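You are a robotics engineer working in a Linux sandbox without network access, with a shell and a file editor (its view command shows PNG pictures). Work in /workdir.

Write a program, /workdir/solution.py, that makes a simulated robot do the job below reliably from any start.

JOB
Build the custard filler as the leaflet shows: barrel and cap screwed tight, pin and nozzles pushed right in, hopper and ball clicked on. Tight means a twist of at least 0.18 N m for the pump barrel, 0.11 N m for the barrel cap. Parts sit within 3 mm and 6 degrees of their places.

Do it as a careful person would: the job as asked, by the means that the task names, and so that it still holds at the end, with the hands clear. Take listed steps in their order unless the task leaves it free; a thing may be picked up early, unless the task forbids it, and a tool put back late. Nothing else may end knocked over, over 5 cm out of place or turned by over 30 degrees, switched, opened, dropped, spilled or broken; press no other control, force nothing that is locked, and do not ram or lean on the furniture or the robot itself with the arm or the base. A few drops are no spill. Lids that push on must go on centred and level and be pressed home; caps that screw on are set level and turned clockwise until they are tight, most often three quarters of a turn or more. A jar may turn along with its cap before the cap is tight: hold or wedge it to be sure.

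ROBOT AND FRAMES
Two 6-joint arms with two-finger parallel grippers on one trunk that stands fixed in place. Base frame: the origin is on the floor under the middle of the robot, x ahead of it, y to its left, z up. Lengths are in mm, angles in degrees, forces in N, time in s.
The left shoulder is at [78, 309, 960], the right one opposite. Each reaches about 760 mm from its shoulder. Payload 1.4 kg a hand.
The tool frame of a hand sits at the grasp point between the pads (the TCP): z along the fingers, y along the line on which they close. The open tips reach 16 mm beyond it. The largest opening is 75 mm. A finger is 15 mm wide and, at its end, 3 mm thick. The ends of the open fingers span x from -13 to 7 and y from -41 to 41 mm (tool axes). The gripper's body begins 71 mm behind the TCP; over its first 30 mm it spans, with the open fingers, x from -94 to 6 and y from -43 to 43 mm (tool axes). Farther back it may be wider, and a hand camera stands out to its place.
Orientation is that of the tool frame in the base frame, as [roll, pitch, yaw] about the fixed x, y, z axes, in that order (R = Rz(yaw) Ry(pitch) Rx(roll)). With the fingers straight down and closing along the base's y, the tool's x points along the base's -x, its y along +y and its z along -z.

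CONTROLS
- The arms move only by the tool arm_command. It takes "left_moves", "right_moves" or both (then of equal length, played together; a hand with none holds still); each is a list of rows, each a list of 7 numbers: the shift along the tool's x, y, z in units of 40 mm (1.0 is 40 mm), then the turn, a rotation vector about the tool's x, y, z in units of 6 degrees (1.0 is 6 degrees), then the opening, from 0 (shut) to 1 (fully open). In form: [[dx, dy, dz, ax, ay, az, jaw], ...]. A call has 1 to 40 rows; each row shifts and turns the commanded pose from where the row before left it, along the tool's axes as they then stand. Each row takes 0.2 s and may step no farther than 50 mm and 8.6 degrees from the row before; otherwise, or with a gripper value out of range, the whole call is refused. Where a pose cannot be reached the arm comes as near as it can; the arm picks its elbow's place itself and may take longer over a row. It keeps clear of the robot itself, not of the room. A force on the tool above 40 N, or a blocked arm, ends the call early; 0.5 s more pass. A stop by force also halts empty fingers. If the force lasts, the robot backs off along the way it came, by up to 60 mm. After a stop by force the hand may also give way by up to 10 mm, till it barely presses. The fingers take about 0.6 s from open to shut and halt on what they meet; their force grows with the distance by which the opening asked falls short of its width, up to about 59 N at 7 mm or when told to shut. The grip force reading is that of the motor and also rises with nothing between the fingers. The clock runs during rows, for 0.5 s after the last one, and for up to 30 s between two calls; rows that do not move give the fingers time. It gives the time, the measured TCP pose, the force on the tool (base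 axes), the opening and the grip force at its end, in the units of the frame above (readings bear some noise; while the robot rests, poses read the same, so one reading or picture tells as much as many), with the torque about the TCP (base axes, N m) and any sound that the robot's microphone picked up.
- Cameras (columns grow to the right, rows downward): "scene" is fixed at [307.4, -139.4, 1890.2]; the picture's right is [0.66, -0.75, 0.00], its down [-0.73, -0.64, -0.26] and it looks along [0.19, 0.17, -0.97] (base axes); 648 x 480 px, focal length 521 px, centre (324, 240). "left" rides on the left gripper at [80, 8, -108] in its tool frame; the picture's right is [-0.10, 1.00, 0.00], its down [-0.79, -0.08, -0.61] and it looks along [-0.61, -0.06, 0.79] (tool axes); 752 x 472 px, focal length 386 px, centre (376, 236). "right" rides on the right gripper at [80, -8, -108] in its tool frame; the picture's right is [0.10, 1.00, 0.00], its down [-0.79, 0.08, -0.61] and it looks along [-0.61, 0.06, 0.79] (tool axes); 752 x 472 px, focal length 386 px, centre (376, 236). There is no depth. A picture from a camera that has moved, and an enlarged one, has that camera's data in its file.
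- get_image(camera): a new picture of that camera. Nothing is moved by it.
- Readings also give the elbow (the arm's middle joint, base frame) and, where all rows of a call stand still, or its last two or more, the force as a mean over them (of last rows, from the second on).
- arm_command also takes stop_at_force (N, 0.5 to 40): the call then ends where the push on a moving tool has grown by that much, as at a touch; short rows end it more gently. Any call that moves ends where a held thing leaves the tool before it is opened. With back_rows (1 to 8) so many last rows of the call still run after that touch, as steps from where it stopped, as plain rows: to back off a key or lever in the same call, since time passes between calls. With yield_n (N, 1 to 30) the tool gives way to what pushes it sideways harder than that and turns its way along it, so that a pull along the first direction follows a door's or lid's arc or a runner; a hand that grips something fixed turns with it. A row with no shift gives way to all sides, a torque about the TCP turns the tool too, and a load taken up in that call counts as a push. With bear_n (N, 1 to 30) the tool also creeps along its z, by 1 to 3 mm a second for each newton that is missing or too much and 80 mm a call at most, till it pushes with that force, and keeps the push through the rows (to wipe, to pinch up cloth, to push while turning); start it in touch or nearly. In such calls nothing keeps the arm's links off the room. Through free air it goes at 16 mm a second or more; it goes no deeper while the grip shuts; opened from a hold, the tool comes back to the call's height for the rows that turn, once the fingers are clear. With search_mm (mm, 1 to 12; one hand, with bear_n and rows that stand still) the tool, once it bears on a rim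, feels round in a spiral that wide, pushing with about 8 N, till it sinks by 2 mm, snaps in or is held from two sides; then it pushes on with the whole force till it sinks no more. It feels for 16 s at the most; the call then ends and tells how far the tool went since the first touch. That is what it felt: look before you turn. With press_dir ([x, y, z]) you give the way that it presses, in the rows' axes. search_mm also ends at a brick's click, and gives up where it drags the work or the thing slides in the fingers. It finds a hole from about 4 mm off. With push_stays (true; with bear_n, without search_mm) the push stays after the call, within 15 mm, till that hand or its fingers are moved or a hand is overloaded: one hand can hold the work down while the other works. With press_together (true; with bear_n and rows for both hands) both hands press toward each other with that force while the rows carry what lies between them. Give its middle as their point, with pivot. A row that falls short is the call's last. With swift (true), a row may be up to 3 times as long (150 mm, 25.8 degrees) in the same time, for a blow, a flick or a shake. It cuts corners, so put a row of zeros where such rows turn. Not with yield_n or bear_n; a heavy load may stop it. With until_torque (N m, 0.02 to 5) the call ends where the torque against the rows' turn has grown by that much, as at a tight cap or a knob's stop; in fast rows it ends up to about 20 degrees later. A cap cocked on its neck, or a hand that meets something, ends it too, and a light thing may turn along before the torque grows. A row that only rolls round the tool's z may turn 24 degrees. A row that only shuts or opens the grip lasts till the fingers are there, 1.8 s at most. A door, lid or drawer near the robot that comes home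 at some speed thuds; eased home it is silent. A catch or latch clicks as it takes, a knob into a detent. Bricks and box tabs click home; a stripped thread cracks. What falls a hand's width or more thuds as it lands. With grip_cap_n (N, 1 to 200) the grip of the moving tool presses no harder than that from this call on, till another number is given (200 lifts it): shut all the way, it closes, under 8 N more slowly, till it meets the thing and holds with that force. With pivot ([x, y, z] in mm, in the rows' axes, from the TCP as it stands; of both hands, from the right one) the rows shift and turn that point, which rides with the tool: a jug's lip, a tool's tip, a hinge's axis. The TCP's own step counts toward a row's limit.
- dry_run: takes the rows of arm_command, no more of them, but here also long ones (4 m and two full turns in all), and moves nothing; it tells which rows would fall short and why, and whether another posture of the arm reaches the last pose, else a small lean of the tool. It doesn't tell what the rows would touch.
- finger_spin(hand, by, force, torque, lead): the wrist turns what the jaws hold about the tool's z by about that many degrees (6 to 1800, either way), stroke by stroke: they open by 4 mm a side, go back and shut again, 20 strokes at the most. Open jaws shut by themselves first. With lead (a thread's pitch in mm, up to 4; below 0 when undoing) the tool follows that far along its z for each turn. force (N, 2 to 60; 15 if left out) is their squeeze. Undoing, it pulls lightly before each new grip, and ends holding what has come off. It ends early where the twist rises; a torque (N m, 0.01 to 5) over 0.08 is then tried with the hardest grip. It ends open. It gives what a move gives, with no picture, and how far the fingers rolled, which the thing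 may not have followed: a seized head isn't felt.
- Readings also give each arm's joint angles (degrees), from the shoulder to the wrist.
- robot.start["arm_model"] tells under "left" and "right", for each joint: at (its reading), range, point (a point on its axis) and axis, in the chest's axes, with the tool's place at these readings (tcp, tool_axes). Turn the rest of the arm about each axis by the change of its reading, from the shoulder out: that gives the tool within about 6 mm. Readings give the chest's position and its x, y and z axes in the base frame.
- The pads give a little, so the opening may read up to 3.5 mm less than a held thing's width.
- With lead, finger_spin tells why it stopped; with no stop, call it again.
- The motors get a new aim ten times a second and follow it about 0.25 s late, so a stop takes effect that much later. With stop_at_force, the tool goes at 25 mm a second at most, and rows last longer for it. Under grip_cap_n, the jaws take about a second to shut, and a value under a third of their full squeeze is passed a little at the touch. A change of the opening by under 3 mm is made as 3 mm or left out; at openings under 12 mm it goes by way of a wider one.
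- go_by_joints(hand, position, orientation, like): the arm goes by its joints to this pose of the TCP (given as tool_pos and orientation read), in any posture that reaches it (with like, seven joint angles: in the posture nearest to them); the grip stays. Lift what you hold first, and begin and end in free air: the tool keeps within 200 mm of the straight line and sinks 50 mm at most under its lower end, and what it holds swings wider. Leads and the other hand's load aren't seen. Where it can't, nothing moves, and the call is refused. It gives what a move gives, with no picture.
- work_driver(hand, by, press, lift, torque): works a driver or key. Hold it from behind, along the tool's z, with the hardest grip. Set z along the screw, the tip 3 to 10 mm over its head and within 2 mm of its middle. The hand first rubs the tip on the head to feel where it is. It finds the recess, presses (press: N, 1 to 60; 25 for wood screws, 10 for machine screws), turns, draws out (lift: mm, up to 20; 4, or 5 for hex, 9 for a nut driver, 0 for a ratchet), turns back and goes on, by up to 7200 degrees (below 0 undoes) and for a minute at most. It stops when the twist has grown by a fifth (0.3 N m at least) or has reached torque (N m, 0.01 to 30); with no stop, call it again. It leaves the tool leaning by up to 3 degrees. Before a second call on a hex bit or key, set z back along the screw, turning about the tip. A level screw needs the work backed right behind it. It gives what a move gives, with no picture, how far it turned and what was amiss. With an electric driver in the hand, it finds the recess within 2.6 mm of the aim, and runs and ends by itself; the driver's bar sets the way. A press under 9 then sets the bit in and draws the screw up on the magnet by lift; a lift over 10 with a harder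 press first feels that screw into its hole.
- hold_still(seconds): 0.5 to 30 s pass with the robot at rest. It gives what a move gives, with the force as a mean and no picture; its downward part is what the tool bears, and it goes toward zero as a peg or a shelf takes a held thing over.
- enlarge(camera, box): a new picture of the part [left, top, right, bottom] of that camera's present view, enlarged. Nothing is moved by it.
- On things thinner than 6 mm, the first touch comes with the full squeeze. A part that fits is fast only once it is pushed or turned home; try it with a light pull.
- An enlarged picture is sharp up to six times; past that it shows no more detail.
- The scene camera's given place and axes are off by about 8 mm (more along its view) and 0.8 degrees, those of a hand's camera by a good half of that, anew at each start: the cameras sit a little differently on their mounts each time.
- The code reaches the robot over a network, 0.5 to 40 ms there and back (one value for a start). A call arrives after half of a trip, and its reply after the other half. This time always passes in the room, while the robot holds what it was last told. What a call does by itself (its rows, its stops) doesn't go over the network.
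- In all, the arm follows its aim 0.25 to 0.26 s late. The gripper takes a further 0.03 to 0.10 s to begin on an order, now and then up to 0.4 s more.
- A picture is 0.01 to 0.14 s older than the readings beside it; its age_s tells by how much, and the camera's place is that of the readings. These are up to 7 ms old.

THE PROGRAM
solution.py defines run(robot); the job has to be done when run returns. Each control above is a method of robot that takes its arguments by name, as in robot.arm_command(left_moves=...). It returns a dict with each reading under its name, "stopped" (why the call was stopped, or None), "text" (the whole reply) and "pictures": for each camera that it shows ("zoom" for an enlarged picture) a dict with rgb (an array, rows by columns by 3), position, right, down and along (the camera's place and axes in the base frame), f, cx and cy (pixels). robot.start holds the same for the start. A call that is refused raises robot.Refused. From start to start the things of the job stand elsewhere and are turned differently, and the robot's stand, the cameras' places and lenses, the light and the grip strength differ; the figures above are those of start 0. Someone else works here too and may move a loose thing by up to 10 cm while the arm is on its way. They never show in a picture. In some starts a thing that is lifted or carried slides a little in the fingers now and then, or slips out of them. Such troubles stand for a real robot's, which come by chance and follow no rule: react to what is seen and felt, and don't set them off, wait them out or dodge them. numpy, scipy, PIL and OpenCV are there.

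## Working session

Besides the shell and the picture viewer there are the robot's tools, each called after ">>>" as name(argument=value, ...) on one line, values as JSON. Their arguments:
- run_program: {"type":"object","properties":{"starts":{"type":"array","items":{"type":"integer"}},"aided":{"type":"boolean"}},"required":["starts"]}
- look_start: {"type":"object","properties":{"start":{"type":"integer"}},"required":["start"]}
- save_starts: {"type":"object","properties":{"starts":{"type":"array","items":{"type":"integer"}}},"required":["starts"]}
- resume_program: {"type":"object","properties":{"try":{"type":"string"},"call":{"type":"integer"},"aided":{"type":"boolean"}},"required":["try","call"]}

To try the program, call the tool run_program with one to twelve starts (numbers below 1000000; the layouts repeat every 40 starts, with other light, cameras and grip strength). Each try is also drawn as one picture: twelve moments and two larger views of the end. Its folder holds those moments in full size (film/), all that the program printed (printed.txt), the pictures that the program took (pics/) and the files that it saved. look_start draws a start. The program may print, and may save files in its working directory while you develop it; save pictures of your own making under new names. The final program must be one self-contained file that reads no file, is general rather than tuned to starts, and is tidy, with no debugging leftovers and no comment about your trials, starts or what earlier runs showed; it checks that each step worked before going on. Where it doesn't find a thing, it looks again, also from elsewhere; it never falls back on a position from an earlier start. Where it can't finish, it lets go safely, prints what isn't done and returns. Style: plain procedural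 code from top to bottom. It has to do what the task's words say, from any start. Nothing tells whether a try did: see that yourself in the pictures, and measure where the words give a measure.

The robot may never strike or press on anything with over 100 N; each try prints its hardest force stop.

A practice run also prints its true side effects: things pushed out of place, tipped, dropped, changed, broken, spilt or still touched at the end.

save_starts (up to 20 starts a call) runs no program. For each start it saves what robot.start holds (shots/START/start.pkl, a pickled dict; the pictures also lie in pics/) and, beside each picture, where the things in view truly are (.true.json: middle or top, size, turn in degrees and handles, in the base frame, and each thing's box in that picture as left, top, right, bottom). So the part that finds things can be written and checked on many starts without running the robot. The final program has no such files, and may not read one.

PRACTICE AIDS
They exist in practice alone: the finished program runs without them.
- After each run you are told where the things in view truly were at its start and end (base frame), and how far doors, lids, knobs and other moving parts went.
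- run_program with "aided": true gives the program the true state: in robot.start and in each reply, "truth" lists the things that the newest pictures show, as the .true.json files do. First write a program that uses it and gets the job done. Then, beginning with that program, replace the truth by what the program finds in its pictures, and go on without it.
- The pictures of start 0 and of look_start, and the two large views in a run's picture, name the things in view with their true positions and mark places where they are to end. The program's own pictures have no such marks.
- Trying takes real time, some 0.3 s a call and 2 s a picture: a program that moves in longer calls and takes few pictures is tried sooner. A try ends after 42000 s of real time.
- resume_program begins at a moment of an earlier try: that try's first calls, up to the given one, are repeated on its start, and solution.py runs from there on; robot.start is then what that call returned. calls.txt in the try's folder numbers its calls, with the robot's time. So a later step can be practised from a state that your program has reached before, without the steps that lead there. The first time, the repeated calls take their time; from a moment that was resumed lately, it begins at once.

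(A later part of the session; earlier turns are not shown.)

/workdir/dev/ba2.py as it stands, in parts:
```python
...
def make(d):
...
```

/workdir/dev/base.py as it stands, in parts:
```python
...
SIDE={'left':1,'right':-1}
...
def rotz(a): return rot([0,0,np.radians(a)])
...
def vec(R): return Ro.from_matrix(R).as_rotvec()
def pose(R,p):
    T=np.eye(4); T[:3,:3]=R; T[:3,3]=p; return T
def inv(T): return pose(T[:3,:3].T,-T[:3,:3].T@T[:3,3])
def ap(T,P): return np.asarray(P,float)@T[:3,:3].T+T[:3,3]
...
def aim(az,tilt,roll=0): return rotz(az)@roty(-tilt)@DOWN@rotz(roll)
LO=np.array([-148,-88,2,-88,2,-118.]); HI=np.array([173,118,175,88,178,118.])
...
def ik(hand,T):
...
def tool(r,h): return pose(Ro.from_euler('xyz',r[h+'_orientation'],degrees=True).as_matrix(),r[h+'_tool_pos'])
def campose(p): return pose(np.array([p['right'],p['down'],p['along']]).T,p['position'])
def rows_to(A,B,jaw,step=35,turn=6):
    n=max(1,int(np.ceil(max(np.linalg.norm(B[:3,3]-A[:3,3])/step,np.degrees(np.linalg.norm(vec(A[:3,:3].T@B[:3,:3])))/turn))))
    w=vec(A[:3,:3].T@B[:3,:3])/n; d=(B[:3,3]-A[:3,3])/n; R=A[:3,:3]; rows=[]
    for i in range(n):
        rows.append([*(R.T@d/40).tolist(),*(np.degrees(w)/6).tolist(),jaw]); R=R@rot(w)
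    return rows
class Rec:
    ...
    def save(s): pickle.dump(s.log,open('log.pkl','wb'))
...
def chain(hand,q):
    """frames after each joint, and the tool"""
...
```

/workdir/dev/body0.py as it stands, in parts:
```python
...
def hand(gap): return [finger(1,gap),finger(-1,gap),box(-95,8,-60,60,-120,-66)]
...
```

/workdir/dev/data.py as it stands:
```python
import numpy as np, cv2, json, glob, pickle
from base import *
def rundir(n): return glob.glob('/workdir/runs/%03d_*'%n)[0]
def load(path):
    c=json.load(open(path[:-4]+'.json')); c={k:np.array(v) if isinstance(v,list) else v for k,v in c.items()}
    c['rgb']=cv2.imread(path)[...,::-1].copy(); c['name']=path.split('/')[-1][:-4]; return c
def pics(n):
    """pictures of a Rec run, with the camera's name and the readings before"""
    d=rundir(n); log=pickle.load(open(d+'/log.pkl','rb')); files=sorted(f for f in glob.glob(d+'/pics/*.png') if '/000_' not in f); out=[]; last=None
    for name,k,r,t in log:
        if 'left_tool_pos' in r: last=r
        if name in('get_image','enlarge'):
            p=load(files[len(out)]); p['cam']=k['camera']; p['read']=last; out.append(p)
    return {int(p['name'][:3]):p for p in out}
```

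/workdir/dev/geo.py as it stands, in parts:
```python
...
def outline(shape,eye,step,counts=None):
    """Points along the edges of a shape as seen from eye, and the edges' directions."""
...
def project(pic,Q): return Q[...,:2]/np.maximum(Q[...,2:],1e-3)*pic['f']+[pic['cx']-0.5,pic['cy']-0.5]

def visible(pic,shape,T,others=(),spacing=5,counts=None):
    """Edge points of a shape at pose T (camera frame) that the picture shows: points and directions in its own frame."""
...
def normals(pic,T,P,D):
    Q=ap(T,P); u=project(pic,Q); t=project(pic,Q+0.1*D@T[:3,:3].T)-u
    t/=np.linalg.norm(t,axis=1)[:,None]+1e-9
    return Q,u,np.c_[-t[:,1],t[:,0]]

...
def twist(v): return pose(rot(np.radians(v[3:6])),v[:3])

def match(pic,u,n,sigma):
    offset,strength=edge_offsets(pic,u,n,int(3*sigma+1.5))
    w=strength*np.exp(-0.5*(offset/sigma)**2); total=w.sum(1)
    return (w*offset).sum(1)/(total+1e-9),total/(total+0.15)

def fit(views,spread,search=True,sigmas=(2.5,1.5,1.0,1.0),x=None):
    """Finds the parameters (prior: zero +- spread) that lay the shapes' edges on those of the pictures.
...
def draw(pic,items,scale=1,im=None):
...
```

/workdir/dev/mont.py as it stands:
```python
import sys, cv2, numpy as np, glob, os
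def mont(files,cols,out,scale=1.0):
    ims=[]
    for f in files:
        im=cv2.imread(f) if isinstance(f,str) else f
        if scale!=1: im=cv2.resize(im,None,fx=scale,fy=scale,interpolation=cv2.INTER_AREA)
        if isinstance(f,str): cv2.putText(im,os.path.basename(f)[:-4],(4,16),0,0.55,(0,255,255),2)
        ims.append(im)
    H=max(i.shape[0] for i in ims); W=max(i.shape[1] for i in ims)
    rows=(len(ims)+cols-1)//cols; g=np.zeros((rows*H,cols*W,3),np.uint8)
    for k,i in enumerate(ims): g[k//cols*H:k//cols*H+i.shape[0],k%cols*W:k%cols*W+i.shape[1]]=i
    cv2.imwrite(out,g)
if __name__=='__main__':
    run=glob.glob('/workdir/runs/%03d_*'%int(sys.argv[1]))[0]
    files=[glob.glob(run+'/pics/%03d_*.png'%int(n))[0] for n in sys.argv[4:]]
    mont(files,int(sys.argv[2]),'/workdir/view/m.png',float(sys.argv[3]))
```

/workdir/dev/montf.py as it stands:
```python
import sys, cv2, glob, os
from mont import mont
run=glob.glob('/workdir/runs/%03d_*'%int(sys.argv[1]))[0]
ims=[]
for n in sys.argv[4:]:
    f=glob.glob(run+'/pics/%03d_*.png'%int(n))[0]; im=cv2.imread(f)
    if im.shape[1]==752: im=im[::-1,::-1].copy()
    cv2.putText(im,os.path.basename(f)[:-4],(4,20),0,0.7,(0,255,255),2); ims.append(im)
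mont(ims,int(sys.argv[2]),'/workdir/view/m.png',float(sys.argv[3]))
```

View /workdir/view/m.png

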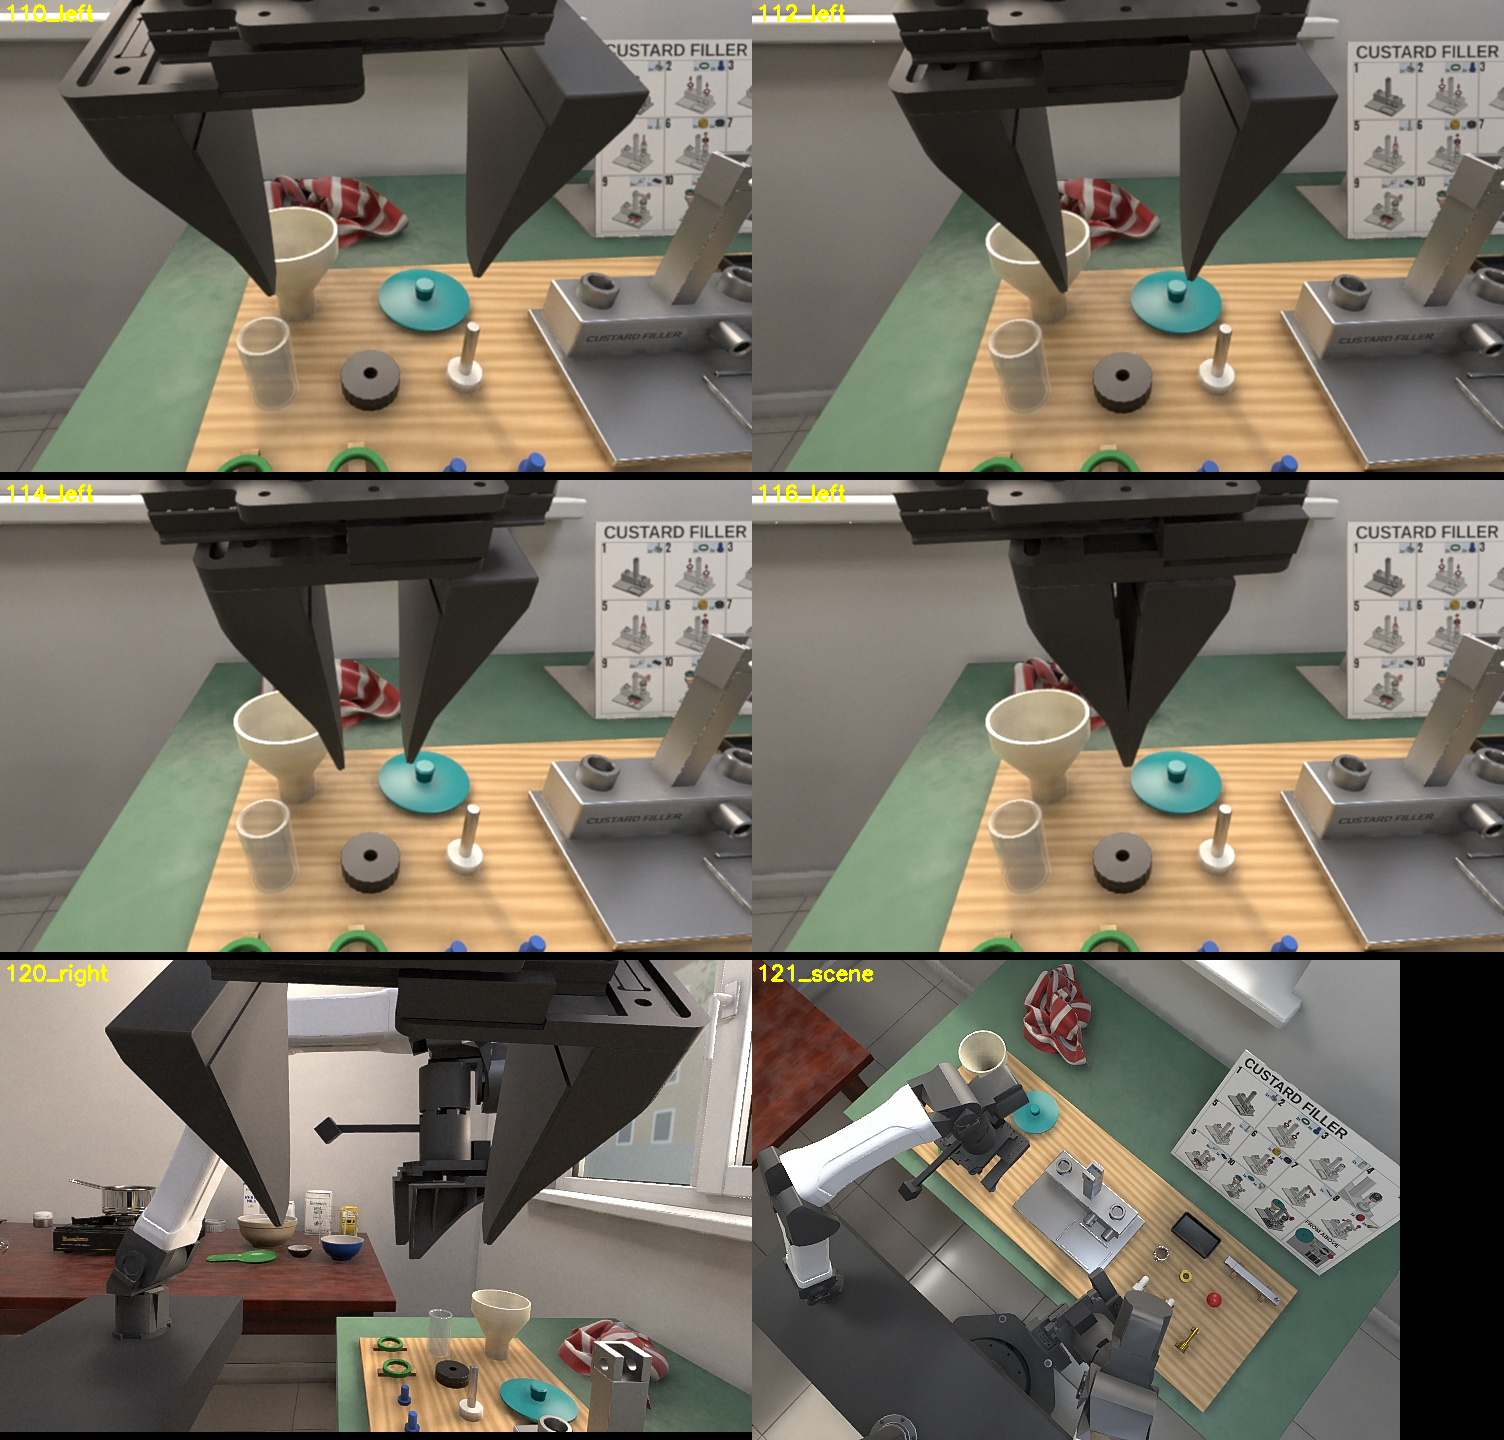

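```bash
cd /workdir; cat > solution.py <<'EOF'
import sys, os, json
sys.path.insert(0,'/workdir/dev')
from base import *
np.set_printoptions(precision=2,suppress=True,linewidth=200)
def run(robot):
    R=Rec(robot)
    C={h:tool(R.last,h) for h in SIDE}
    def go(h,B,jaw=1.0,**k):
        R.arm_command(**{h+'_moves':rows_to(C[h],B,jaw)+[[0,0,0,0,0,0,jaw]]*3},**k); C[h]=B.copy()
        if R.last['stopped']: print('STOP',R.last['stopped'])
    def proj(p,P):
        d=ap(inv(campose(p)),P); return d[:2]/d[2]*p['f']+[p['cx'],p['cy']]
    def zoomat(h,p,W,z):
        u=proj(p,W); w,hh=752/z,472/z; x=np.clip(u[0]-w/2,0,752-w); y=np.clip(u[1]-hh/2,0,472-hh)
        R.enlarge(camera=h,box=[x,y,x+w,y+hh])
    go('right',pose(aim(90,45),[370,-100,1060]))
    for az,jaw in ((0,1),(0,0),(-35,1),(35,1),(-80,1),(-80,0.3)):
        go('left',pose(aim(az,0),[340,90,1020]),jaw)
        p=R.get_image(camera='right')['pictures']['right']
        zoomat('right',p,ap(C['left'],[-20,0,-45]),3)
    for h in SIDE:
        for jaw in (1,0.66,0.33,0):
            go(h,C[h],jaw); R.get_image(camera=h); R.enlarge(camera=h,box=[188,100,564,336])
    go('left',pose(aim(0,0),[300,400,1020]))
    B=pose(rotz(-91.4),[510,40,752])@pose(np.eye(3),[-2.5,45,0])
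    def view(h,P,tilt,daz,dist,zooms=(),jaw=1.0):
        W=ap(B,P); d=W[:2]-[60,300*SIDE[h]]; az=np.degrees(np.arctan2(d[1],d[0]))+daz
        Rt=aim(az,tilt); ray=np.array([-0.45,0,0.89]); T=pose(Rt,W-Rt@(ray*dist+[80,0,-108]))
        q=ik(h,T)
        if q is None or (q<LO+2).any() or (q>HI-2).any(): print('unreachable',h,P,tilt,daz,dist,q); return
        go(h,T,jaw); p=R.get_image(camera=h)['pictures'][h]; print(len(R.log),h,P,tilt,daz,dist,T[:3,3])
        for Z in zooms: zoomat(h,p,ap(B,Z)+[0,0,12],4)
    view('right',(70,0,75),30,0,210,[(70,0,75),(60,-57,44)])
    view('right',(60,-57,44),45,-25,230,[(70,0,75),(60,-57,44)])
    view('right',(0,0,195),50,0,200,[(0,0,195)])
    R.save()
EOF
```

```text
(no output)
```

>>> run_program(starts=[0])

```text
start 0: the program ran to its end; ended at 47 s after 55 calls; force stops 0; side effects: none; picture: runs/005_start0/film.png
truly, at the start (base frame, mm): filler body middle [510.0, 40.0, 855.0], turned -91.0 degrees; valve cone middle [428.0, 288.0, 764.0], turned -91.0 degrees; seal ring middle [429.0, 448.0, 763.0], turned -91.0 degrees; valve cone middle [427.0, 228.0, 764.0], turned -91.0 degrees; seal ring middle [428.0, 363.0, 763.0], turned -91.0 degrees; return spring middle [558.0, -153.0, 767.0], turned -91.0 degrees; piston middle [517.0, 258.0, 788.0], turned -91.0 degrees; dose collar middle [558.0, -223.0, 759.0], turned -91.0 degrees; pump handle middle [642.0, -334.0, 776.0], turned -91.0 degrees; pivot pin middle [460.0, -307.0, 772.0], turned -91.0 degrees; drip catcher middle [643.0, -184.0, 761.0], turned -91.0 degrees; filling nozzle middle [458.0, -162.0, 772.0], turned -91.0 degrees; filling nozzle middle [458.0, -232.0, 772.0], turned -91.0 degrees; hopper top middle [628.0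, 276.0, 767.0], turned -91.0 degrees; pump barrel middle [519.0, 438.0, 789.0], turned -91.0 degrees; barrel cap middle [518.0, 348.0, 761.0], turned -91.0 degrees
truly, at the end (base frame, mm): filler body middle [510.0, 40.0, 855.0], turned -91.0 degrees; valve cone middle [428.0, 288.0, 764.0], turned -91.0 degrees; seal ring middle [429.0, 448.0, 763.0], turned -91.0 degrees; valve cone middle [427.0, 228.0, 764.0], turned -91.0 degrees; seal ring middle [428.0, 363.0, 763.0], turned -91.0 degrees; return spring middle [558.0, -153.0, 767.0], turned -91.0 degrees; piston middle [517.0, 258.0, 788.0], turned -91.0 degrees; dose collar middle [558.0, -223.0, 759.0], turned -91.0 degrees; pump handle middle [642.0, -334.0, 776.0], turned -91.0 degrees; pivot pin middle [460.0, -307.0, 772.0], turned -91.0 degrees; drip catcher middle [643.0, -184.0, 761.0], turned -91.0 degrees; filling nozzle middle [458.0, -162.0, 772.0], turned -91.0 degrees; filling nozzle middle [458.0, -232.0, 772.0], turned -91.0 degrees; hopper top middle [628.0, 276.0, 767.0], turned -91.0 degrees; pump barrel middle [519.0, 438.0, 789.0], turned -91.0 degrees; barrel cap middle [518.0, 348.0, 761.0], turned -91.0 degrees
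46 right (70, 0, 75) 30 0 210 [507.77 -53.65 888.08]
50 right (60, -57, 44) 45 -25 230 [412.42 -28.92 847.76]
54 right (0, 0, 195) 50 0 200 [505.61   7.31 984.33]
```

```bash
cd /workdir; ls runs/005_start0/pics | grep png | tr '\n' ' '; python3 dev/montf.py 5 3 0.85 $(ls runs/005_start0/pics | grep zoom.png | cut -c1-3 | sed 's/^0*//' | sed -n '1,7p;10,11p;15,19p')
```

```text
000_left.png 000_right.png 000_scene.png 004_right.png 005_zoom.png 007_right.png 008_zoom.png 010_right.png 011_zoom.png 014_right.png 015_zoom.png 018_right.png 019_zoom.png 021_right.png 022_zoom.png 024_left.png 025_zoom.png 028_left.png 029_zoom.png 031_left.png 032_zoom.png 034_left.png 035_zoom.png 037_right.png 038_zoom.png 041_right.png 042_zoom.png 044_right.png 045_zoom.png 047_right.png 048_zoom.png 052_right.png 053_zoom.png 054_zoom.png 057_right.png 058_zoom.png 059_zoom.png 061_right.png 062_zoom.png 
```

View /workdir/view/m.png

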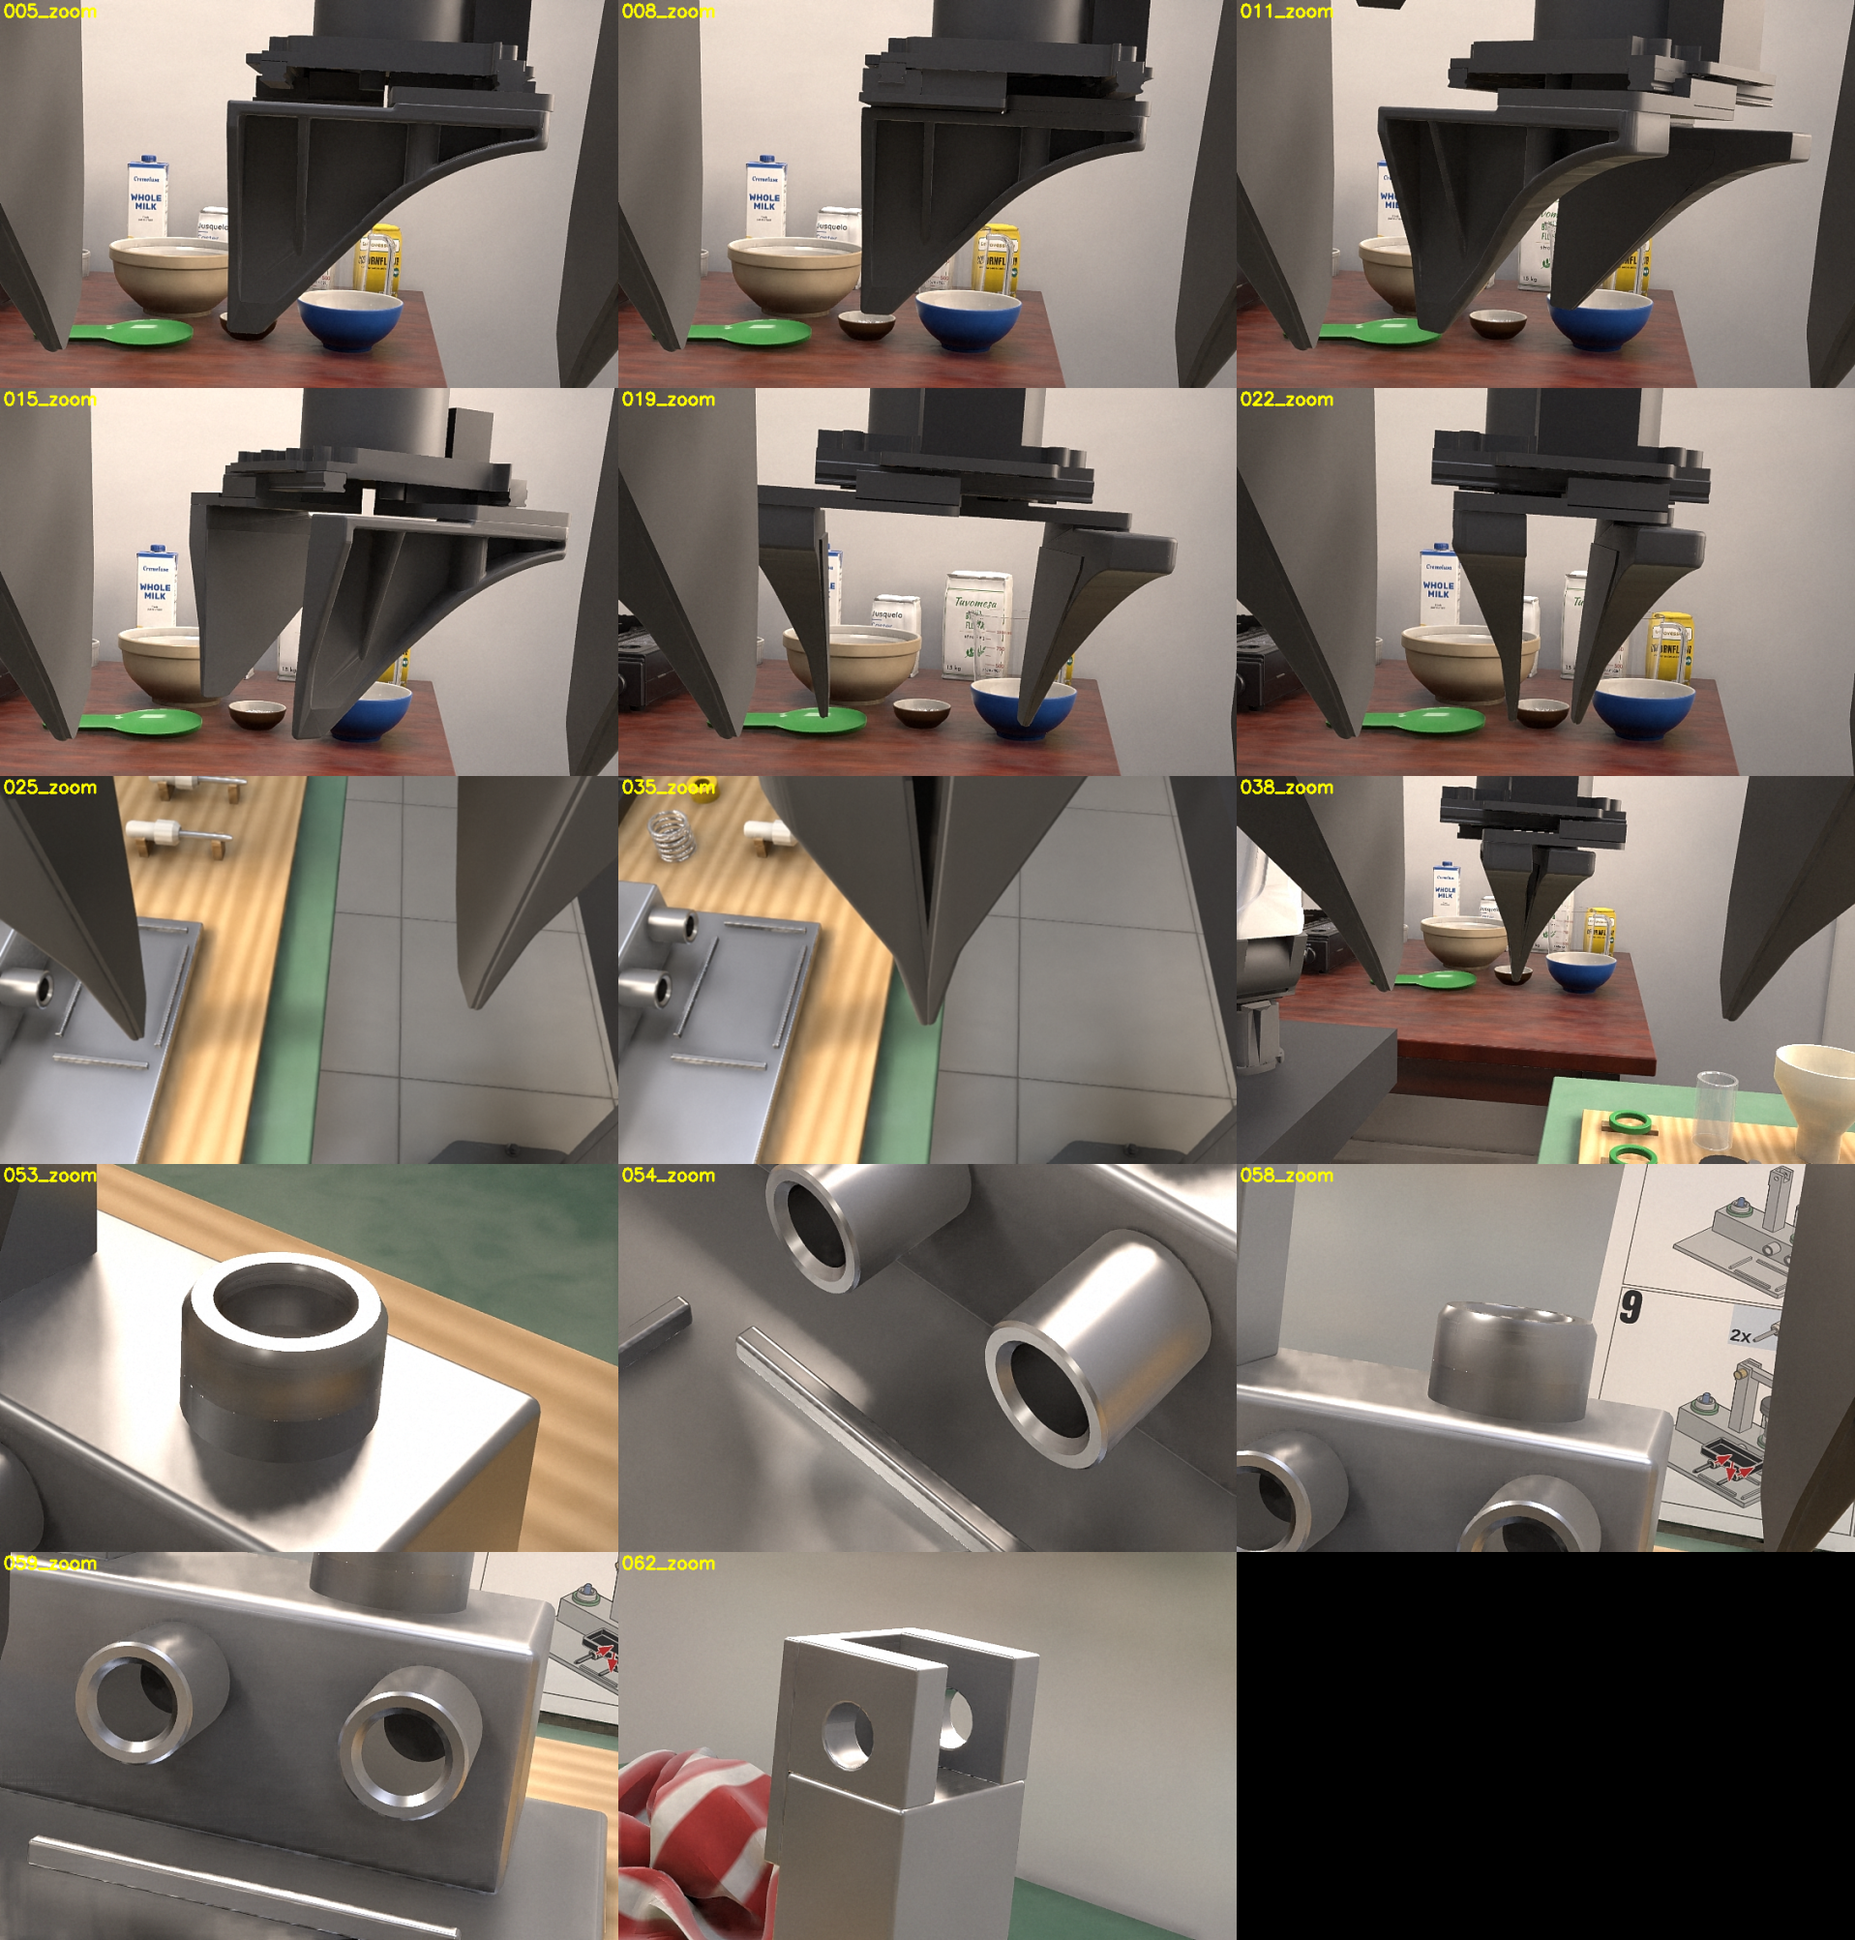

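```bash
cd /workdir/dev; cat > fing.py <<'EOF'
from geo import *
from data import *
from mont import mont
np.set_printoptions(precision=2,suppress=True,linewidth=200)
# outer edge (camera side) and the pad's slanting edge; y from the pad's plane
V0=np.array([[7,2.2,16],[7,7.5,-4],[7,24,-42],[7,24,-52], [-3,0,16],[-15,0,4],[-30,0,-11],[-46,0,-26],[7,0,16.]])
E=[(0,1),(1,2),(4,5),(5,6),(6,7),(0,8),(8,4)]
def shape(V,gap,which=None):
    L=[]
    for s in (1,-1):
        W=(V+[0,gap/2,0])*[1,s,1]
        L+=[[W[a],W[b]] for k,(a,b) in enumerate(E) if gap>40 or k<2]
    return [dict(planes=np.array([[0,0,1,1e4]]),lines=np.array(L))]
def nominal(h):
    s=SIDE[h]; p=np.array([80,8*s,-108.]); z=-p/np.linalg.norm(p); x=np.array([-0.0975*s,0.995,0]); x-=z*(x@z); 
    z=np.array([-0.6085,-0.0596*s,0.7913]); z/=np.linalg.norm(z); x=np.cross([0,0,1.],z); x*=np.sign(x[1])/np.linalg.norm(x)
    return pose(np.array([x,np.cross(z,x),z]).T,p)
if __name__=='__main__':
    views=[]; cams={}; P=pics(5); Ms={h:[] for h in SIDE}
    for i in (24,25,28,29,31,32,34,35,37,38,41,42,44,45,47,48):
        p=P[i]; views.append((p,(0,p['cam']),p['read'][p['cam']+'_finger_gap']))
    for s in range(20):
        st=pickle.load(open(f'../shots/{s}/start.pkl','rb'))
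        for h in SIDE:
            Ms[h].append(inv(tool(st,h))@campose(st['pictures'][h]))
            if s: views.append((st['pictures'][h],(s,h),st[h+'_finger_gap']))
    for h in SIDE: print(np.mean(Ms[h],0).round(4).tolist(),np.std(Ms[h],0)[:3,3]); print(nominal(h).round(4).tolist())
    ims=[]
    for p,k,g in views:
        if k not in cams:
            M=inv(nominal(k[1])); x,q,_=fit([(p,shape(V0,g),lambda x:twist(x)@M,lambda x:[])],[3,3,3,.4,.4,.4]); cams[k]=twist(x)@M
    V=V0.copy(); ck=list(cams); nv=V.size; n=nv+6*len(ck)
    for sg in (4,4,3,3,2,2,1.5,1,1,1):
        H=np.zeros((n,n)); g_=np.zeros(n); ws=[]
        for p,k,gap in views:
            C=cams[k]; Pp,D,ok,N=visible(p,shape(V,gap),C,[],4,counts=True); Q,u,nn=normals(p,C,Pp,D); d,w=match(p,u,nn,sg); ws.append(w)
            A=np.zeros((len(u),n)); o=nv+6*ck.index(k)
            for j in range(6): A[:,o+j]=((project(p,ap(twist(np.eye(6)[j]*0.01),Q))-u)*nn).sum(1)/0.01
            for j in range(nv): A[:,j]=((project(p,ap(C,outline(shape(V+0.01*np.eye(nv)[j].reshape(V.shape),gap),None,1,N)[0][ok]))-u)*nn).sum(1)/0.01
            H+=A.T@(A*w[:,None]); g_+=A.T@(w*d)
        sv=np.full(V.shape,2.0); sv[4:,1]=0.1; sv[:,2]=1; sv[8,1]=0.1
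        H[:nv,:nv]+=np.diag(1/sv.ravel()**2); g_[:nv]+=((V0-V)/sv**2).ravel(); X=[]
        for j,k in enumerate(ck):
            Ee=cams[k]@nominal(k[1]); e=np.r_[Ee[:3,3],np.degrees(vec(Ee[:3,:3]))]; s=np.array([2.5,2.5,2.5,.3,.3,.3]); o=nv+6*j; X.append(e)
            H[o:o+6,o:o+6]+=np.diag(1/s**2); g_[o:o+6]-=e/s**2
        x=np.linalg.solve(H,g_); V+=x[:nv].reshape(V.shape)
        for j,k in enumerate(ck): cams[k]=twist(x[nv+6*j:nv+6*j+6])@cams[k]
    print(np.concatenate(ws).mean(),V.round(2).tolist()); X=np.array(X); print(X[:2],X.mean(0),X.std(0))
    mont([draw(p,[(shape(V,g),cams[k],[])])[::-1,::-1] for p,k,g in [views[i] for i in (0,1,8,9,11,15)]],3,'../view/m.png',0.85)
EOF
python3 fing.py
```

```text
[[-0.0976, -0.7867, -0.6095, 79.779], [0.9952, -0.0775, -0.0593, 7.7773], [-0.0005, -0.6124, 0.7905, -107.7722], [0.0, 0.0, 0.0, 1.0]] [0.77 0.68 0.19]
[[-0.0975, -0.7875, -0.6085, 80.0], [0.9952, -0.0771, -0.0596, 8.0], [-0.0, -0.6114, 0.7913, -108.0], [0.0, 0.0, 0.0, 1.0]]
[[0.0971, -0.7868, -0.6096, 79.7734], [0.9953, 0.0766, 0.0598, -7.8155], [-0.0004, -0.6125, 0.7904, -108.2133], [0.0, 0.0, 0.0, 1.0]] [0.44 0.48 0.16]
[[0.0975, -0.7875, -0.6085, 80.0], [0.9952, 0.0771, 0.0596, -8.0], [-0.0, -0.6114, 0.7913, -108.0], [0.0, 0.0, 0.0, 1.0]]
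0.7698882768123811 [[7.22, 2.11, 14.13], [7.88, 6.34, -12.82], [8.67, 17.89, -42.58], [7.0, 24.0, -52.0], [-4.7, -0.11, 16.44], [-16.85, -0.15, 2.89], [-28.4, 0.45, -11.04], [-38.96, 0.57, -26.72], [6.76, -0.06, 16.55]]
[[ 1.15 -3.23  0.38 -0.57 -0.1  -0.17]
 [-2.38  1.61 -1.3  -0.3  -0.14  0.03]] [ 0.4   0.86 -1.75 -0.05  0.    0.05] [2.75 2.71 4.01 0.24 0.2  0.28]
```

View /workdir/view/m.png

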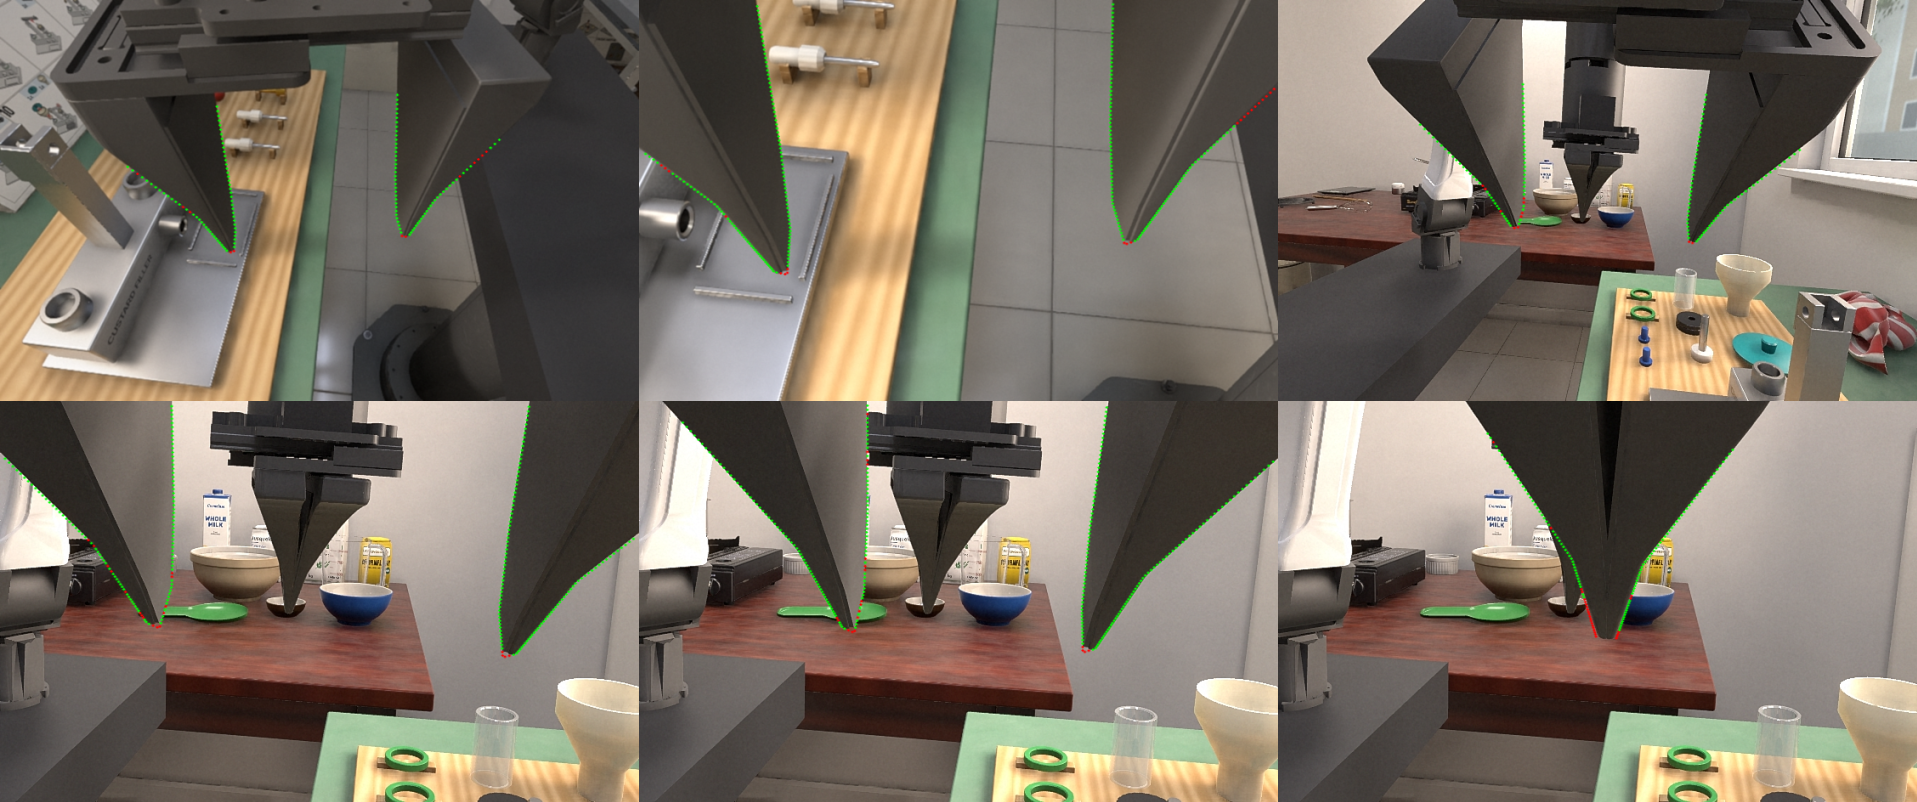

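```bash
cd /workdir
cat > solution.py <<'EOF'
import sys, os, json
sys.path.insert(0,'/workdir/dev')
from base import *
np.set_printoptions(precision=2,suppress=True,linewidth=200)
def run(robot):
    R=Rec(robot); h='right'
    C={h:tool(R.last,h) for h in SIDE}
    def go(h,B,jaw=1.0,**k):
        R.arm_command(**{h+'_moves':rows_to(C[h],B,jaw)},**k); C[h]=B.copy()
    T=pose(aim(29,35),[470,-70,880]); q0=ik(h,T)
    go(h,T); go(h,T)
    for j,step in enumerate([0.3,0.2,0.3,0.3,0.4,0.6]):
        for k in (1,2,3,4,3,2,1,0,-1,-2,-3,-2,-1,0):
            q=q0.copy(); q[j]+=k*step; go(h,chain(h,q)[1]); R.get_image(camera=h)
    # dither tests
    rng=np.random.default_rng(0)
    for amp in (1.0,2.0):
      for n in range(5):
        q=q0+rng.normal(size=6)*0.7; rows=[]; A=C[h]
        for a in (1,-0.75,0.55,-0.4,0.28,-0.18,0.1,0):
            Bq=chain(h,q+a*amp*np.array([1,0.6,-1.2,1,1,1]))[1]; rows+=rows_to(A,Bq,1.0,45,8); A=Bq
        R.arm_command(right_moves=rows); C[h]=A; R.get_image(camera=h)
        print('dither',amp,ik(h,tool(R.last,h))-q,tool(R.last,h)[:3,3]-A[:3,3])
    for n in range(6):
        q=q0+rng.normal(size=6)*0.7; rows=[]; A=C[h]
        for a in (1,1,0.66,0.33,0):
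            Bq=chain(h,q+a*np.array([1.5,-1,-1.5,1.5,1.5,2]))[1]; rows+=rows_to(A,Bq,1.0,45,8); A=Bq
        R.arm_command(right_moves=rows); C[h]=A; R.get_image(camera=h)
        print('oneway',ik(h,tool(R.last,h))-q,tool(R.last,h)[:3,3]-A[:3,3])
    R.save()
EOF
```

```text
(no output)
```

>>> run_program(starts=[0])

```text
start 0: the program ran to its end; ended at 99 s after 202 calls; force stops 0; side effects: none; picture: runs/006_start0/film.png
truly, at the start (base frame, mm): filler body middle [510.0, 40.0, 855.0], turned -91.0 degrees; valve cone middle [428.0, 288.0, 764.0], turned -91.0 degrees; seal ring middle [429.0, 448.0, 763.0], turned -91.0 degrees; valve cone middle [427.0, 228.0, 764.0], turned -91.0 degrees; seal ring middle [428.0, 363.0, 763.0], turned -91.0 degrees; return spring middle [558.0, -153.0, 767.0], turned -91.0 degrees; piston middle [517.0, 258.0, 788.0], turned -91.0 degrees; dose collar middle [558.0, -223.0, 759.0], turned -91.0 degrees; pump handle middle [642.0, -334.0, 776.0], turned -91.0 degrees; pivot pin middle [460.0, -307.0, 772.0], turned -91.0 degrees; drip catcher middle [643.0, -184.0, 761.0], turned -91.0 degrees; filling nozzle middle [458.0, -162.0, 772.0], turned -91.0 degrees; filling nozzle middle [458.0, -232.0, 772.0], turned -91.0 degrees; hopper top middle [628.0, 276.0, 767.0], turned -91.0 degrees; pump barrel middle [519.0, 438.0, 789.0], turned -91.0 degrees; barrel cap middle [518.0, 348.0, 761.0], turned -91.0 degrees
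truly, at the end (base frame, mm): filler body middle [510.0, 40.0, 855.0], turned -91.0 degrees; valve cone middle [428.0, 288.0, 764.0], turned -91.0 degrees; seal ring middle [429.0, 448.0, 763.0], turned -91.0 degrees; valve cone middle [427.0, 228.0, 764.0], turned -91.0 degrees; seal ring middle [428.0, 363.0, 763.0], turned -91.0 degrees; return spring middle [558.0, -153.0, 767.0], turned -91.0 degrees; piston middle [517.0, 258.0, 788.0], turned -91.0 degrees; dose collar middle [558.0, -223.0, 759.0], turned -91.0 degrees; pump handle middle [642.0, -334.0, 776.0], turned -91.0 degrees; pivot pin middle [460.0, -307.0, 772.0], turned -91.0 degrees; drip catcher middle [643.0, -184.0, 761.0], turned -91.0 degrees; filling nozzle middle [458.0, -162.0, 772.0], turned -91.0 degrees; filling nozzle middle [458.0, -232.0, 772.0], turned -91.0 degrees; hopper top middle [628.0, 276.0, 767.0], turned -91.0 degrees; pump barrel middle [519.0, 438.0, 789.0], turned -91.0 degrees; barrel cap middle [518.0, 348.0, 761.0], turned -91.0 degrees
dither 1.0 [-0.12  0.21 -0.17 -0.18 -0.09 -0.2 ] [ 1.59 -0.15 -0.38]
dither 1.0 [-0.06 -0.18 -0.09  0.18 -0.23  0.01] [-0.05  0.15  1.65]
dither 1.0 [ 0.02  0.52 -0.16  0.18 -0.14  0.05] [-0.69  0.27 -3.51]
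dither 1.0 [ 0.03 -0.24  0.06 -0.42 -0.02 -0.07] [1.35 1.02 2.23]
dither 1.0 [-0.02  0.32  0.08  0.19  0.05  0.02] [-1.28 -1.05 -3.42]
dither 2.0 [ 0.03  0.29 -0.19 -0.02  0.03  0.02] [ 0.54  0.5  -1.13]
dither 2.0 [ 0.02  0.24 -0.01 -0.17 -0.13 -0.  ] [ 0.05  0.62 -1.55]
dither 2.0 [-0.02  0.02  0.07 -0.09  0.04 -0.12] [ 0.1  -0.38 -0.44]
dither 2.0 [-0.07 -0.15  0.24 -0.02  0.07 -0.22] [-0.42 -1.36 -0.2 ]
dither 2.0 [ 0.02  0.49  0.18 -0.14 -0.1  -0.02] [-1.29 -0.23 -4.65]
oneway [ 0.22  0.11 -0.46  0.11  0.19  0.35] [1.03 2.27 1.69]
oneway [ 0.33 -0.84 -0.35  0.27  0.38  0.35] [0.9  2.7  8.22]
oneway [ 0.33  0.36 -0.59  0.31  0.39  0.52] [0.4  2.55 0.11]
oneway [ 0.29 -0.87 -0.07 -0.16  0.29  0.38] [1.09 2.74 7.49]
oneway [ 0.41  0.06 -0.09 -0.04  0.48  0.59] [-0.6   2.35  0.13]
oneway [ 0.22 -0.58 -0.38  0.08  0.08  0.18] [1.49 2.78 6.7 ]
```

```bash
cd /workdir/dev; cat ../runs/006_start0/printed.txt; cat > fine.py <<'EOF'
from ba2 import *
from scipy.optimize import least_squares
P=pics(6); d,cams=pickle.load(open('all3.pkl','rb')); S=make(d)['body'][0]; h='right'
P4=pics(4); ks=sorted(P); ref=P4[27]
fix=cams[27]@inv(pose(rotz(-91.4),[507.5+45,42,752]))
B=campose(ref)@cams[27]
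M=inv(tool(ref['read'],h))@campose(ref); res=[]; x0=None
for i in ks:
    p=P[i]; T=tool(p['read'],h); q=ik(h,T); oth=[(hand(75),inv(M),0)]; Mid=pose(np.eye(3),[0,0,200])
    base=inv(T@M)@B; at=lambda x:Mid@twist(x)@inv(Mid)@base
    x,qq,_=fit([(p,S,at,lambda x:oth)],[2,2,2,.5,.5,.5]); C=B@inv(at(x))@inv(M)
    res.append((q,ik(h,C),qq,C[:3,3]-T[:3,3]))
q0=ik(h,pose(aim(29,35),[470,-70,880])); K=np.array((1,2,3,4,3,2,1,0,-1,-2,-3,-2,-1,0))
for j,step in enumerate([0.3,0.2,0.3,0.3,0.4,0.6]):
    r=res[j*14:j*14+14]
    print('J',j+1,'cmd ',K*step); print('   read',np.array([a[0][j]-q0[j] for a in r])); print('   t-r ',np.array([a[1][j]-a[0][j] for a in r]))
for a in res[84:]: print(a[1]-a[0],a[3],round(a[2],2))
EOF
python3 fine.py
```

```text
dither 1.0 [-0.12  0.21 -0.17 -0.18 -0.09 -0.2 ] [ 1.59 -0.15 -0.38]
dither 1.0 [-0.06 -0.18 -0.09  0.18 -0.23  0.01] [-0.05  0.15  1.65]
dither 1.0 [ 0.02  0.52 -0.16  0.18 -0.14  0.05] [-0.69  0.27 -3.51]
dither 1.0 [ 0.03 -0.24  0.06 -0.42 -0.02 -0.07] [1.35 1.02 2.23]
dither 1.0 [-0.02  0.32  0.08  0.19  0.05  0.02] [-1.28 -1.05 -3.42]
dither 2.0 [ 0.03  0.29 -0.19 -0.02  0.03  0.02] [ 0.54  0.5  -1.13]
dither 2.0 [ 0.02  0.24 -0.01 -0.17 -0.13 -0.  ] [ 0.05  0.62 -1.55]
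dither 2.0 [-0.02  0.02  0.07 -0.09  0.04 -0.12] [ 0.1  -0.38 -0.44]
dither 2.0 [-0.07 -0.15  0.24 -0.02  0.07 -0.22] [-0.42 -1.36 -0.2 ]
dither 2.0 [ 0.02  0.49  0.18 -0.14 -0.1  -0.02] [-1.29 -0.23 -4.65]
oneway [ 0.22  0.11 -0.46  0.11  0.19  0.35] [1.03 2.27 1.69]
oneway [ 0.33 -0.84 -0.35  0.27  0.38  0.35] [0.9  2.7  8.22]
oneway [ 0.33  0.36 -0.59  0.31  0.39  0.52] [0.4  2.55 0.11]
oneway [ 0.29 -0.87 -0.07 -0.16  0.29  0.38] [1.09 2.74 7.49]
oneway [ 0.41  0.06 -0.09 -0.04  0.48  0.59] [-0.6   2.35  0.13]
oneway [ 0.22 -0.58 -0.38  0.08  0.08  0.18] [1.49 2.78 6.7 ]
J 1 cmd  [ 0.3  0.6  0.9  1.2  0.9  0.6  0.3  0.  -0.3 -0.6 -0.9 -0.6 -0.3  0. ]
   read [ 0.06  0.36  0.65  0.92  0.81  0.66  0.55  0.27 -0.07 -0.34 -0.55 -0.51 -0.37 -0.24]
   t-r  [-0.37 -0.38 -0.37 -0.37 -0.24 -0.1  -0.05  0.01 -0.05  0.07 -0.01 -0.05 -0.19 -0.33]
J 2 cmd  [ 0.2  0.4  0.6  0.8  0.6  0.4  0.2  0.  -0.2 -0.4 -0.6 -0.4 -0.2  0. ]
   read [-0.33 -0.21 -0.21  0.08  0.12  0.09  0.04  0.04  0.05  0.05 -0.02  0.05  0.07  0.09]
   t-r  [-0.3  -0.26 -0.26 -0.16 -0.21 -0.15 -0.08 -0.1  -0.12 -0.11 -0.16 -0.17 -0.17 -0.17]
J 3 cmd  [ 0.3  0.6  0.9  1.2  0.9  0.6  0.3  0.  -0.3 -0.6 -0.9 -0.6 -0.3  0. ]
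   read [ 0.11  0.03  0.78  0.75  0.72  0.79  0.31  0.23 -0.16 -0.26 -0.64 -0.66 -0.63 -0.52]
   t-r  [0.35 0.39 0.11 0.2  0.26 0.12 0.28 0.26 0.39 0.46 0.47 0.57 0.52 0.48]
J 4 cmd  [ 0.3  0.6  0.9  1.2  0.9  0.6  0.3  0.  -0.3 -0.6 -0.9 -0.6 -0.3  0. ]
   read [ 0.01  0.17  0.11  1.01  1.17  0.75  0.53  0.39  0.04 -0.05 -0.73 -0.78 -0.49 -0.24]
   t-r  [-0.26 -0.34 -0.25 -0.16 -0.26 -0.17 -0.03 -0.28 -0.28 -0.3  -0.45 -0.42 -0.35 -0.38]
J 5 cmd  [ 0.4  0.8  1.2  1.6  1.2  0.8  0.4  0.  -0.4 -0.8 -1.2 -0.8 -0.4  0. ]
   read [ 0.09  0.41  0.82  1.12  1.06  1.03  0.5   0.08 -0.09 -0.25 -0.7  -0.7  -0.66 -0.39]
   t-r  [-0.02 -0.11 -0.05 -0.19 -0.11 -0.09  0.02  0.11  0.02 -0.01  0.26  0.03 -0.01 -0.09]
J 6 cmd  [ 0.6  1.2  1.8  2.4  1.8  1.2  0.6  0.  -0.6 -1.2 -1.8 -1.2 -0.6  0. ]
   read [ 0.3   0.86  1.06  1.84  1.8   1.51  1.18  0.29 -0.1  -0.87 -1.47 -1.4  -1.11 -0.77]
   t-r  [ 0.03  0.02  0.09  0.06  0.08  0.12  0.09  0.13  0.16  0.19  0.08 -0.01  0.06  0.02]
[-0.03 -0.14  0.26 -0.18  0.    0.06] [-0.33 -0.48 -0.07] 0.71
[-0.23 -0.16  0.3  -0.21 -0.   -0.02] [ 0.43 -1.95 -0.07] 0.71
[-0.12 -0.21  0.5  -0.3  -0.08  0.13] [-0.84 -1.17 -0.69] 0.7
[-0.24 -0.11  0.12 -0.02 -0.05 -0.05] [ 0.5 -1.8  0.2] 0.71
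[-0.12 -0.11  0.33 -0.25 -0.03 -0.04] [-0.16 -1.18 -0.59] 0.71
[-0.19 -0.14  0.4  -0.29 -0.1   0.03] [-0.16 -1.56 -0.68] 0.7
[-0.27 -0.13  0.25 -0.12 -0.14  0.03] [ 0.22 -1.89 -0.21] 0.71
[-0.28 -0.03  0.1  -0.07  0.02 -0.  ] [ 0.95 -2.16 -0.21] 0.72
[-0.21 -0.01  0.04 -0.02  0.04  0.04] [ 0.81 -1.65 -0.13] 0.71
[-0.11 -0.1   0.29 -0.26 -0.09  0.11] [-0.16 -0.73 -0.46] 0.72
[-0.01 -0.15  0.34 -0.2   0.08  0.12] [-0.67 -0.65 -0.42] 0.7
[-0.05 -0.15  0.23 -0.23  0.13  0.06] [ 0.22 -0.74  0.29] 0.7
[-0.04 -0.09  0.2  -0.18  0.08 -0.  ] [ 0.04 -0.6  -0.08] 0.71
[-0.01 -0.12  0.11 -0.02  0.13  0.11] [-0.11 -0.54  0.33] 0.71
[-0.04 -0.04  0.05  0.06 -0.08  0.02] [-0.4  -0.26 -0.07] 0.72
[ 0.02 -0.21  0.4  -0.29  0.12  0.12] [-0.66 -0.52 -0.17] 0.7
```

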